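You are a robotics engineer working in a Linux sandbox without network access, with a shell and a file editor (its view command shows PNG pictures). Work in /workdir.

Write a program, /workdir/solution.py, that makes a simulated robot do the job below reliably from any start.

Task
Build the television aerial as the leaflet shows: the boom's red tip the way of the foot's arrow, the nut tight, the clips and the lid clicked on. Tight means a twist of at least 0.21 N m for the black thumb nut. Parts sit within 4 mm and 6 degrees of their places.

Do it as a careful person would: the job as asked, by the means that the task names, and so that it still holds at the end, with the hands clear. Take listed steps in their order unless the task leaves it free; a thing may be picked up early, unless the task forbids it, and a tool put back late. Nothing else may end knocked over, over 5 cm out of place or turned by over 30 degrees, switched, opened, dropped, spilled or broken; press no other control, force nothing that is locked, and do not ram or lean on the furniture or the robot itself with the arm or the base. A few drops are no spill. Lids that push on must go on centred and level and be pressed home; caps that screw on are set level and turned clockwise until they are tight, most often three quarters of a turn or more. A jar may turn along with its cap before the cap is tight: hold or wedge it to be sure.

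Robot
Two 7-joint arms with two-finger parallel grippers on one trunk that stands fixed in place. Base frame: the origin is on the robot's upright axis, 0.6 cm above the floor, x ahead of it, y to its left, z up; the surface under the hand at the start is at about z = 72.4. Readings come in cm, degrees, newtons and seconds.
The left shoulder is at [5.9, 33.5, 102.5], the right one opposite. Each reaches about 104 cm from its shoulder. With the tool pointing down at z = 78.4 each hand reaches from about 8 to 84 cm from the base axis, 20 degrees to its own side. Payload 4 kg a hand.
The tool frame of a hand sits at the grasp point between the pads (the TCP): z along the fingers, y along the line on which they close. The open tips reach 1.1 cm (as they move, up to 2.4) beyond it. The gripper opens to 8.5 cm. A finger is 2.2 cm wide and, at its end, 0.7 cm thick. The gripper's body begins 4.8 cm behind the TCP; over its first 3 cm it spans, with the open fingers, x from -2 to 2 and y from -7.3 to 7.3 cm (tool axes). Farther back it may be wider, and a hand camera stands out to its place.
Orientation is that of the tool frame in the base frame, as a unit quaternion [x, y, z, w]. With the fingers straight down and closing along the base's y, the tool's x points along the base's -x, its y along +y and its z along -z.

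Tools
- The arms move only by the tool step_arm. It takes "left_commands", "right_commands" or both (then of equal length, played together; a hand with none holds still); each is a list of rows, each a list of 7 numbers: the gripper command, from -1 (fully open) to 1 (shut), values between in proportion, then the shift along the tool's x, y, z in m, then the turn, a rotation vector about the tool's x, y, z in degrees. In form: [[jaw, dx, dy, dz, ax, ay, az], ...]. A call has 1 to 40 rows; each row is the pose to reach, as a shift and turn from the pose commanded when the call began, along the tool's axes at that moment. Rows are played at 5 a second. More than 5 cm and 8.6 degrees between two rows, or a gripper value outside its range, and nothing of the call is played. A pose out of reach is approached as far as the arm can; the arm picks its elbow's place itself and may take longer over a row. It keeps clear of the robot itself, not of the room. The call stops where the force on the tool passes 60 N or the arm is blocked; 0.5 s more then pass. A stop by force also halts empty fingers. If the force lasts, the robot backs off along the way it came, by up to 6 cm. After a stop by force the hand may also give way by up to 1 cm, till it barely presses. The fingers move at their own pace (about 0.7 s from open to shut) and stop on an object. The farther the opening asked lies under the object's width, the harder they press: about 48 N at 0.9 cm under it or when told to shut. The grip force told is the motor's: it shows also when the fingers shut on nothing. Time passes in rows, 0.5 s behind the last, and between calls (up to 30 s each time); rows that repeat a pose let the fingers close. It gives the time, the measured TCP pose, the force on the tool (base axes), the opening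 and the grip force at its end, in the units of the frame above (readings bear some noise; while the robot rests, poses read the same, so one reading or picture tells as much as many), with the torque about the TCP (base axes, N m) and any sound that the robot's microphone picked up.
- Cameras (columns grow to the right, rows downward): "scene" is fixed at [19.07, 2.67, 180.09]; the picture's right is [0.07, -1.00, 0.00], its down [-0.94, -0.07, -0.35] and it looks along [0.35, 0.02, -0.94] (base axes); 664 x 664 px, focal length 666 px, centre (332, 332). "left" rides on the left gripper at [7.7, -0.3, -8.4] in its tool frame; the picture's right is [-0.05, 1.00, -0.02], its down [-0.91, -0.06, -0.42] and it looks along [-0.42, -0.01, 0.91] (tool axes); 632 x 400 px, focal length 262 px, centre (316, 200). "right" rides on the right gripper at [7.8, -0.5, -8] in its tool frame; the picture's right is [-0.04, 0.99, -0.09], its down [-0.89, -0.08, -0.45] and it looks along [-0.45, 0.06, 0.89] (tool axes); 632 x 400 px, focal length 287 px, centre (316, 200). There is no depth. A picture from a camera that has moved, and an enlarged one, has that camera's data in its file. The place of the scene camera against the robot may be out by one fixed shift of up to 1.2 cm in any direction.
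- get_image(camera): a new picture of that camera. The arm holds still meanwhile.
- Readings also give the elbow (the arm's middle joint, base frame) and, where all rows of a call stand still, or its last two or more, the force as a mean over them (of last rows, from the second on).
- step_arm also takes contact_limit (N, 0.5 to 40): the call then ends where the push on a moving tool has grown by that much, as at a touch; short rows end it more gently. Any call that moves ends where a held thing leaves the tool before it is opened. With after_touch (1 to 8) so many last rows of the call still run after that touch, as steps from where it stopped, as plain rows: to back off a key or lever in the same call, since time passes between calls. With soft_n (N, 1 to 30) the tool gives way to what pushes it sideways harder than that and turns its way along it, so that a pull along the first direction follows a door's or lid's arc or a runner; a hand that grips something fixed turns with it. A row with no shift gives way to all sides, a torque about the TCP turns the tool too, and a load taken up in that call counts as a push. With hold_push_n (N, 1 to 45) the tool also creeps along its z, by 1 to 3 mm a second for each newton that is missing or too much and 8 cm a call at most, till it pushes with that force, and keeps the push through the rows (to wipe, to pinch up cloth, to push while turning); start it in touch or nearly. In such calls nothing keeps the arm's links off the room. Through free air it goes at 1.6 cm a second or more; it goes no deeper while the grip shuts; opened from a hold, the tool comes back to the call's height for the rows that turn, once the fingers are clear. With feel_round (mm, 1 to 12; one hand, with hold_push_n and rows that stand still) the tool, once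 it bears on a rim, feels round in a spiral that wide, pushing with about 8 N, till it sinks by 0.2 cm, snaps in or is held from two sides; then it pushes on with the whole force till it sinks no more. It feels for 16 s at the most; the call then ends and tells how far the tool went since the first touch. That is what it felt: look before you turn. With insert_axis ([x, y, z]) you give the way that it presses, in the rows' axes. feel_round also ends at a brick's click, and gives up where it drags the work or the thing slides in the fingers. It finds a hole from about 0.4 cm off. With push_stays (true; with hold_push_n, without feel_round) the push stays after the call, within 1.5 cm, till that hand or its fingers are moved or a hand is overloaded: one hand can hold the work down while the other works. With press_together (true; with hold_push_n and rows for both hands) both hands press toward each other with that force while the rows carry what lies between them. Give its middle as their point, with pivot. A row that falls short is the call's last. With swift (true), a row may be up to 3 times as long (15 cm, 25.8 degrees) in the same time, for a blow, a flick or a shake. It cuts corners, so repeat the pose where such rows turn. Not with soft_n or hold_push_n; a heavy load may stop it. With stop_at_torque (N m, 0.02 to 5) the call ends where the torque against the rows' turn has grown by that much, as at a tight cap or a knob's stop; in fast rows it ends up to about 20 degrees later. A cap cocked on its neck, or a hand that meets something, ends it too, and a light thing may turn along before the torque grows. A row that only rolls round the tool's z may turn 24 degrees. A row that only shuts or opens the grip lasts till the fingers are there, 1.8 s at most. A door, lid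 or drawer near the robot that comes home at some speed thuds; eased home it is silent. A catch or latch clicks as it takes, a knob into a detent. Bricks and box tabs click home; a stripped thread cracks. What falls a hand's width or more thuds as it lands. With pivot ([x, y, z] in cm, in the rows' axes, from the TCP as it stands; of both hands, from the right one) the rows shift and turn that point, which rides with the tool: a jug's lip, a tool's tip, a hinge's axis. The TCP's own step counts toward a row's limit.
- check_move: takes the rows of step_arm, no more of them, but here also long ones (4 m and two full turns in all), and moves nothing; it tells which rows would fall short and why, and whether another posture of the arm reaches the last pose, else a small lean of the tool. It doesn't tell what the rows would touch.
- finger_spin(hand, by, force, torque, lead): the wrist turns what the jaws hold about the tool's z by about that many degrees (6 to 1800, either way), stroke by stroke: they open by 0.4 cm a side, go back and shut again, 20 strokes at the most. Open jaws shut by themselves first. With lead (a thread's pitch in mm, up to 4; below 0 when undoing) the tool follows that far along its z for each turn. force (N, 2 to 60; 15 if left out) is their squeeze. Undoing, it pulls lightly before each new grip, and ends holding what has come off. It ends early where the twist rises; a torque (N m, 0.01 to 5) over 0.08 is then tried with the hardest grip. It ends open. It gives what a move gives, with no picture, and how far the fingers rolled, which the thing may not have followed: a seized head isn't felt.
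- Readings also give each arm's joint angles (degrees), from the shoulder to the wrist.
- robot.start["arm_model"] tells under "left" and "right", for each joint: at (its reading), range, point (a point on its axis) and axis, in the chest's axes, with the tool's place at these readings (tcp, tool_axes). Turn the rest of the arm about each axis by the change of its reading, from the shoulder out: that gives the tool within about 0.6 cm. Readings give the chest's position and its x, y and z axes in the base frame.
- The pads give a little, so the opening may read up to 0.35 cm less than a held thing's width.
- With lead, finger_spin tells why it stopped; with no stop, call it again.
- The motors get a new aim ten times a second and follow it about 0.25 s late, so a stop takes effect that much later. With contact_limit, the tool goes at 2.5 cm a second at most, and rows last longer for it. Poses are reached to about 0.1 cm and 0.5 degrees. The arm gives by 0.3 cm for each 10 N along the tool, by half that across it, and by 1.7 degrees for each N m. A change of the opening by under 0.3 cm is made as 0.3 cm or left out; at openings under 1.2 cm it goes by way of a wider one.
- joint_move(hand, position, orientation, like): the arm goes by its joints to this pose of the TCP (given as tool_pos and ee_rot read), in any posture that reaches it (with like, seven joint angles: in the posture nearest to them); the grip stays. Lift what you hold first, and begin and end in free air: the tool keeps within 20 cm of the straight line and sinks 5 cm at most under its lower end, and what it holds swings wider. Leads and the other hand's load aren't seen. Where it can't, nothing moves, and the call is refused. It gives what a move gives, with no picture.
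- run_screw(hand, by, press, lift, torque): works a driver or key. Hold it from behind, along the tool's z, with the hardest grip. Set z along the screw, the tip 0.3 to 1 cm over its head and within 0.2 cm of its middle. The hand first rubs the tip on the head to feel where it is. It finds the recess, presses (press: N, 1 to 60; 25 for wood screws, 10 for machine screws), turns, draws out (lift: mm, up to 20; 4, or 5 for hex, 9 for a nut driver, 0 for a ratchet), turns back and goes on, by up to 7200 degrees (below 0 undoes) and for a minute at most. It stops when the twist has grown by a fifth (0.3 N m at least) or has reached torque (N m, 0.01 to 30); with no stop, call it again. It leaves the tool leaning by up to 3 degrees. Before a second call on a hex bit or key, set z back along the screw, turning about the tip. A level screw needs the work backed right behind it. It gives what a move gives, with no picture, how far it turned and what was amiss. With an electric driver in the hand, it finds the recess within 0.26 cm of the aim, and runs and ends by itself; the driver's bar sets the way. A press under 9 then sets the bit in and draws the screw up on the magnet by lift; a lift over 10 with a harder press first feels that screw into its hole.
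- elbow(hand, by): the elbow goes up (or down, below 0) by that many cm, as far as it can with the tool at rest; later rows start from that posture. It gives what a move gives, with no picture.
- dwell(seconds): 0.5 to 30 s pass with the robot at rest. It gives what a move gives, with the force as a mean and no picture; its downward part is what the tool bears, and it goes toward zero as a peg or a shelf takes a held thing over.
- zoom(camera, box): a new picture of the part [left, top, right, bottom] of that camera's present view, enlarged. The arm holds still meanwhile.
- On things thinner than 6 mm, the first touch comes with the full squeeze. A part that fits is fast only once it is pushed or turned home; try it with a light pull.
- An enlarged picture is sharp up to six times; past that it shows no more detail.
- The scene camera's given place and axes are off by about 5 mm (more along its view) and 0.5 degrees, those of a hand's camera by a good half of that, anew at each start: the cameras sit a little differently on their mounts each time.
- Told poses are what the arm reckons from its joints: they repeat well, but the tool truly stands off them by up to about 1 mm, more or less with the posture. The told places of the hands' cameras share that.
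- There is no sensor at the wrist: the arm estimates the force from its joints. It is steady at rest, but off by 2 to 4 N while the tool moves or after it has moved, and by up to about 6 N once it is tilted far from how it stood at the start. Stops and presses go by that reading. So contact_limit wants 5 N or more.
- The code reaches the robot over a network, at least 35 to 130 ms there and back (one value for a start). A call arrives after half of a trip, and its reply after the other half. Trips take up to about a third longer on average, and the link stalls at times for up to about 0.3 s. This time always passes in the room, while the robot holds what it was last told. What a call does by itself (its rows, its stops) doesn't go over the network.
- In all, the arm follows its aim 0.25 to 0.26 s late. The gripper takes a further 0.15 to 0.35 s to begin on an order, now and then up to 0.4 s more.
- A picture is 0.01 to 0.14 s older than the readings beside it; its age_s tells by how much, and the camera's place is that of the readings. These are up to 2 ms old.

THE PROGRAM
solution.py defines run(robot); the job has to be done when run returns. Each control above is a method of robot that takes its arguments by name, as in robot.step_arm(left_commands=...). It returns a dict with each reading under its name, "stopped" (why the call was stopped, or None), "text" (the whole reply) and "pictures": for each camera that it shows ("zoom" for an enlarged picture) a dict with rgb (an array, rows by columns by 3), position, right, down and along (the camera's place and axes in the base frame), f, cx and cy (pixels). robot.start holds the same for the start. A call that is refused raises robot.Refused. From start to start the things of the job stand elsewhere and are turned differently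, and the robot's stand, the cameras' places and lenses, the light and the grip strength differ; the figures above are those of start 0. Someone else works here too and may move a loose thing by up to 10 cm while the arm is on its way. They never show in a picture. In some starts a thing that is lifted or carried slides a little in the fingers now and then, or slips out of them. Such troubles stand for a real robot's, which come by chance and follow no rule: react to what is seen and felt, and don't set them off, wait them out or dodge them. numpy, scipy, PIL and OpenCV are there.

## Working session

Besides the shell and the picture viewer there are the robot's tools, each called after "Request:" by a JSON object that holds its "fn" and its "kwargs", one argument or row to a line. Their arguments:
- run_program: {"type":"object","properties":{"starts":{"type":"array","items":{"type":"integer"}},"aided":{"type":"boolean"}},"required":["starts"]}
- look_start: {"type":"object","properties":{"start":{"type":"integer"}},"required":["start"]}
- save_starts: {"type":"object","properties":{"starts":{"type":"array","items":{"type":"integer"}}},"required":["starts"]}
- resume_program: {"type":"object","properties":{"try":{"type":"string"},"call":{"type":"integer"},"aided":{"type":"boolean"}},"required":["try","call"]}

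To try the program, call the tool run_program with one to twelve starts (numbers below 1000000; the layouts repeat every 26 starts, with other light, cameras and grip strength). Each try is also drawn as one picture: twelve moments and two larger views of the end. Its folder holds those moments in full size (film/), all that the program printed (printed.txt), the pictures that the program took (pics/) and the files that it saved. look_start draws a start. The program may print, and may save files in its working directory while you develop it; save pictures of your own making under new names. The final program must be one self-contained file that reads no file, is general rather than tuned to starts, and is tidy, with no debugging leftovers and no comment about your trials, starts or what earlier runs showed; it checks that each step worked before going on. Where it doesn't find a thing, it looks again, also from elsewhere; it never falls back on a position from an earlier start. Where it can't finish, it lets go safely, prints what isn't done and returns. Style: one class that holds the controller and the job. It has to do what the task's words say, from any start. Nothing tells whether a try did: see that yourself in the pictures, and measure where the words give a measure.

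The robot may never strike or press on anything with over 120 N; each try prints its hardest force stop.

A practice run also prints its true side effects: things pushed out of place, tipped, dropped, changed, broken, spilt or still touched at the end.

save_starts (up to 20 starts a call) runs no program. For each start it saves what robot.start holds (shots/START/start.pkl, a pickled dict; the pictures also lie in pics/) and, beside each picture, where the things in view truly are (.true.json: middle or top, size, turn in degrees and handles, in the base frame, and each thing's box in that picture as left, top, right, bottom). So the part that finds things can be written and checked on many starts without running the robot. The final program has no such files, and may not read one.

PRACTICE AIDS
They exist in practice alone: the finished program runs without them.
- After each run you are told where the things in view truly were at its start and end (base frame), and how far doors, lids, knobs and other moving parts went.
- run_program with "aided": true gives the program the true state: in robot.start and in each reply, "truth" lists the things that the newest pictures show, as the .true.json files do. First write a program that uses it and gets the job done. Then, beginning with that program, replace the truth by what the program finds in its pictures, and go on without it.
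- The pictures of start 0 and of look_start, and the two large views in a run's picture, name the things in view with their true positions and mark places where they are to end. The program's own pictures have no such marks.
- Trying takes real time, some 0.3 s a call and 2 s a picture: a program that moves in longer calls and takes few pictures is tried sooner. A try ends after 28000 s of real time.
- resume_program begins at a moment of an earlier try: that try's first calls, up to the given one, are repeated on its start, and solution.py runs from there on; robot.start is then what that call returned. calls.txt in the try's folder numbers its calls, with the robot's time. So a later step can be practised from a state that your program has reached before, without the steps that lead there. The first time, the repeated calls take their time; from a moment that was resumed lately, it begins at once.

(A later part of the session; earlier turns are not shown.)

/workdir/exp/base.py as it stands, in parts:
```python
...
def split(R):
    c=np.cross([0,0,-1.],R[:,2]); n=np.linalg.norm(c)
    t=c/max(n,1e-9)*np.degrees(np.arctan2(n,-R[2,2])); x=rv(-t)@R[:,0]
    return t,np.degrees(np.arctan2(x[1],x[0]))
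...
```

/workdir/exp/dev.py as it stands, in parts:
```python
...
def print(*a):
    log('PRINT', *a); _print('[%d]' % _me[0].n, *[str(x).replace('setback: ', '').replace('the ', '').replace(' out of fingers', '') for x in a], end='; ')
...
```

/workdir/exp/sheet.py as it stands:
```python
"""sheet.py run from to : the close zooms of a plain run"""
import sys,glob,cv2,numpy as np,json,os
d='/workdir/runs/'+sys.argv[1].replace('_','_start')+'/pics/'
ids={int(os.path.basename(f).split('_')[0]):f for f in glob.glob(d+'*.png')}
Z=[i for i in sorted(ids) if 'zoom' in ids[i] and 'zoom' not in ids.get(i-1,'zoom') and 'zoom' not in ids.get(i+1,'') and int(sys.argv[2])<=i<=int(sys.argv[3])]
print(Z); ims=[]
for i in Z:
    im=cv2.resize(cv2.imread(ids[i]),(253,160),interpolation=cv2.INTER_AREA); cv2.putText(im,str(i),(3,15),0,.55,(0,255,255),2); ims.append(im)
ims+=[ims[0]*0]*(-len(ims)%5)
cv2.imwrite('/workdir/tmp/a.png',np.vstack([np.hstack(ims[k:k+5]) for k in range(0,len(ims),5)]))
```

```bash
cd /workdir && cat > tmp/check.py <<'EOF'
import numpy as np
# foot, boom, nut, reflector, dipole, lid, blue, blue, yellow, yellow, orange, orange  (x y z turn)
E={217:"43.4 2.7 77.2 84;43.4 3 79.8 84;43.4 2.7 81.4 0;41.3 -17.2 81 84;41.9 -11.1 81.1 -96;41.9 -11.1 83.2 -96;42.5 -5.5 81 -96;43 -1 81 -96;43.9 7.4 81 -96;44.4 12.1 81 82;45 16.8 81 85;45.5 21.6 81 -96",
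218:"36.9 3 77.7 92;36.9 3.3 80.2 93;36.9 3 81.7 0;37.8 -16.1 81.3 93;37.5 -10.2 81.4 -88;37.5 -10.2 83.4 -88;37.3 -4.8 81.3 92;37.1 -.5 81.3 -87;36.7 7.6 81.3 -88;36.5 12.1 81.3 -87;36.3 16.7 81.3 93;36.1 21.2 81.3 -87",
219:"40 2.9 77.1 87;40.1 3.2 79.7 86;40 2.9 81.2 0;38.7 -16.7 80.8 -94;39.1 -10.6 81 -94;39.1 -10.6 83 -94;39.5 -5.1 80.8 -94;39.8 -.7 80.8 -94;40.4 7.5 80.8 -94;40.7 12.2 80.8 -94;41 16.8 80.8 -93;41.3 21.5 80.8 -94",
220:"39.9 3.2 76.8 85;39.9 3.5 79.2 85;39.9 3.2 80.6 0;38.2 -15.4 80.2 85;38.7 -9.7 80.4 -95;38.7 -9.7 82.3 85;39.2 -4.5 80.2 -95;39.6 -.2 80.2 -95;40.3 7.6 80.2 -95;40.7 12 80.2 -95;41.1 16.4 80.2 -95;41.5 20.8 80.2 -95",
221:"41.2 3.2 77.1 86;41.1 3.4 79.7 86;41.2 3.2 81.2 0;39.9 -16.4 80.8 87;40.3 -10.4 80.9 -93;40.3 -10.4 83 87;40.6 -4.9 80.8 87;40.9 -.5 80.8 -93;41.4 7.7 80.8 -93;41.7 12.4 80.8 -93;42 17 80.8 86;42.3 21.7 80.8 -93",
222:"38.6 3 77.8 85;38.7 3.4 80.3 86;38.6 3 81.7 0;37.4 -15.7 81.3 86;37.8 -9.9 81.5 -94;37.8 -9.9 83.4 -94;38.1 -4.7 81.3 -94;38.4 -.4 81.3 -93;38.9 7.5 81.3 -94;39.2 12 81.3 -93;39.5 16.4 81.3 87;39.8 20.9 81.3 -93",
223:"35.7 2.9 77.5 94;35.7 3.2 79.8 93;35.7 2.9 81.1 0;36.8 -14.5 80.8 93;36.4 -9.1 80.9 -86;36.4 -9.1 82.7 94;36.1 -4.2 80.8 -86;35.9 -.3 80.8 -87;35.4 7.1 80.8 94;35.2 11.2 80.8 -86;34.9 15.3 80.8 -86;34.7 19.5 80.8 -86",
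224:"42 2.9 77.7 88;42.1 3.1 80 88;42 2.9 81.3 0;41.4 -14.5 81 88;41.6 -9.2 81.1 -92;41.6 -9.2 82.9 88;41.8 -4.3 81 88;42 -.4 81 -92;42.2 7 81 -92;42.4 11.1 81 -92;42.5 15.2 81 87;42.7 19.4 81 -92",
225:"36.6 3.5 76.6 83;36.6 3.8 79 84;36.6 3.5 80.4 0;34.8 -15 80 -95;35.3 -9.3 80.2 -96;35.3 -9.3 82.1 -96;35.9 -4.1 80 -96;36.3 .1 80 -95;37 7.9 80 -95;37.5 12.2 80 -94;37.9 16.6 80 85;38.3 21 80 -95",
226:"36 2.9 75.9 85;36 3.2 78.1 85;36 2.9 79.5 0;34.4 -14.3 79.1 -95;34.9 -9 79.2 -95;34.9 -9 81 85;35.3 -4.2 79.1 -95;35.7 -.3 79.1 -95;36.3 7 79.1 -95;36.7 11.1 79.1 -94;37.1 15.2 79.1 -94;37.4 19.3 79.1 -94"}
X=np.array([0,.3,0,-18.5,-12.8,-12.8,-7.6,-3.4,4.4,8.8,13.2,17.6]); Z=np.array([1.65-.25,1.19,1.35,3.22,*[1.19]*6])
for k,t in E.items():
    P=np.array([r.split() for r in t.split(';')],float); d=P[-1,:2]-P[3,:2]; s=np.linalg.norm(d)/36.1; d/=np.linalg.norm(d)
    xy=np.linalg.norm(P[:,:2]-P[0,:2]-np.outer(X*s,d),axis=1).max(); z=np.abs(P[3:,2]-P[1,2]-Z[1:]*s).max()
    a=np.abs((P[3:,3]-P[1,3]+90)%180-90).max()
    print(k,'worst off: %.1f mm across, %.1f mm in height, %d deg; boom against arrow %d deg'%(10*xy,10*z,a,abs(P[1,3]-P[0,3])))
EOF
python3 tmp/check.py; cmp solution.py runs/049_start226/solution.py && echo "solution.py is the tested file"; ls runs/049_start219/film; python3 exp/sheet.py 049_226 290 420
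```

```text
217 worst off: 1.1 mm across, 1.6 mm in height, 2 deg; boom against arrow 0 deg
218 worst off: 0.7 mm across, 2.0 mm in height, 1 deg; boom against arrow 1 deg
219 worst off: 1.0 mm across, 1.6 mm in height, 1 deg; boom against arrow 1 deg
220 worst off: 0.8 mm across, 2.0 mm in height, 0 deg; boom against arrow 0 deg
221 worst off: 1.7 mm across, 2.3 mm in height, 1 deg; boom against arrow 0 deg
222 worst off: 1.2 mm across, 2.1 mm in height, 1 deg; boom against arrow 1 deg
223 worst off: 0.7 mm across, 1.7 mm in height, 1 deg; boom against arrow 1 deg
224 worst off: 1.6 mm across, 1.7 mm in height, 1 deg; boom against arrow 0 deg
225 worst off: 0.9 mm across, 1.9 mm in height, 2 deg; boom against arrow 1 deg
226 worst off: 0.7 mm across, 1.6 mm in height, 1 deg; boom against arrow 0 deg
solution.py is the tested file
00_0s.png
01_28s.png
02_53s.png
03_118s.png
04_155s.png
05_195s.png
06_242s.png
07_364s.png
08_562s.png
09_779s.png
10_961s.png
11_1176s.png
[292, 302, 309, 330, 335, 344, 351, 354, 364, 371, 391, 395, 405, 412]
```

View /workdir/runs/049_start219/film.png

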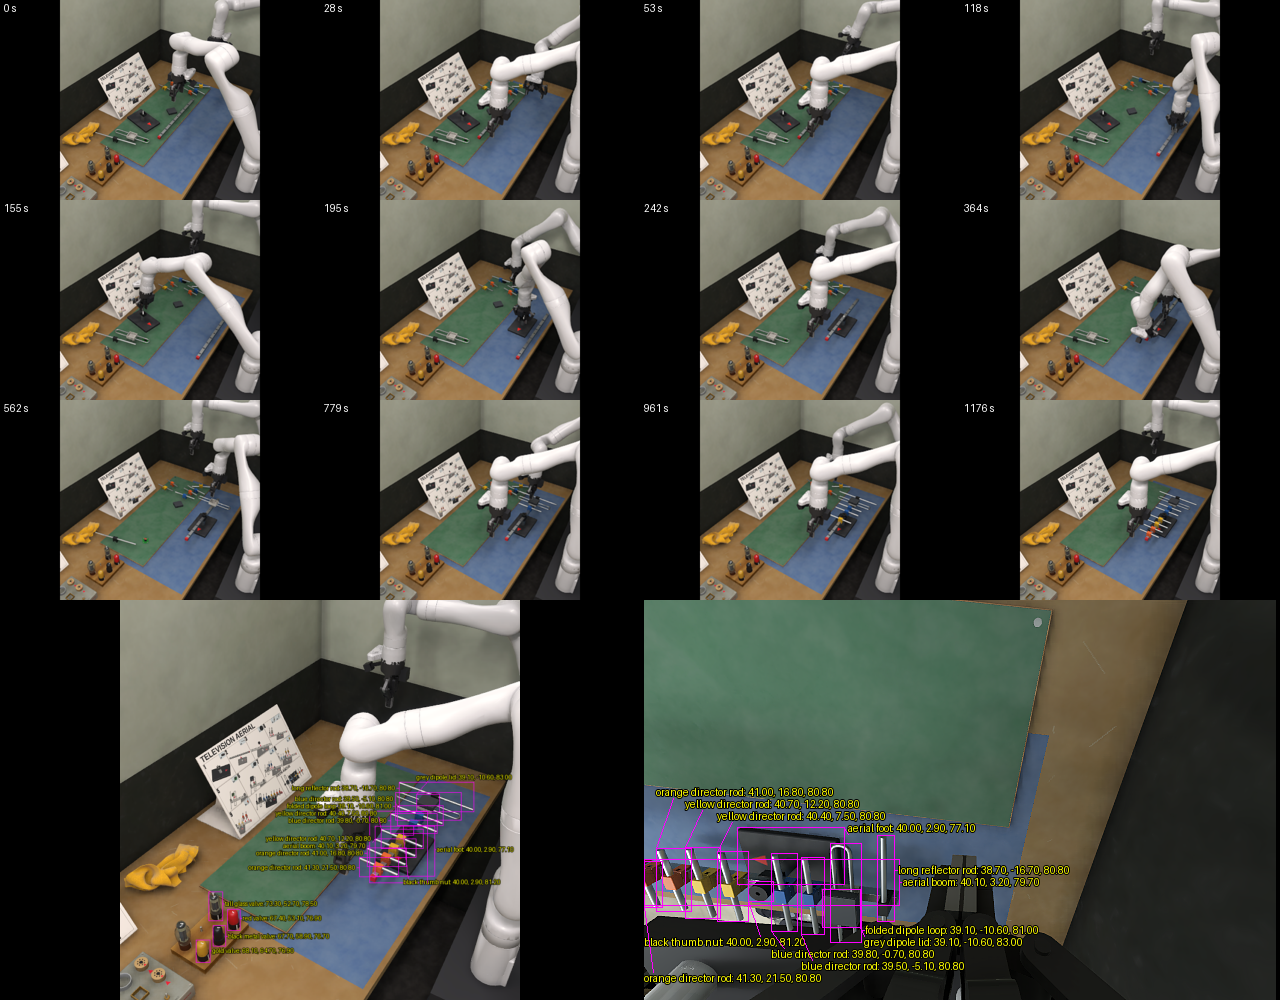

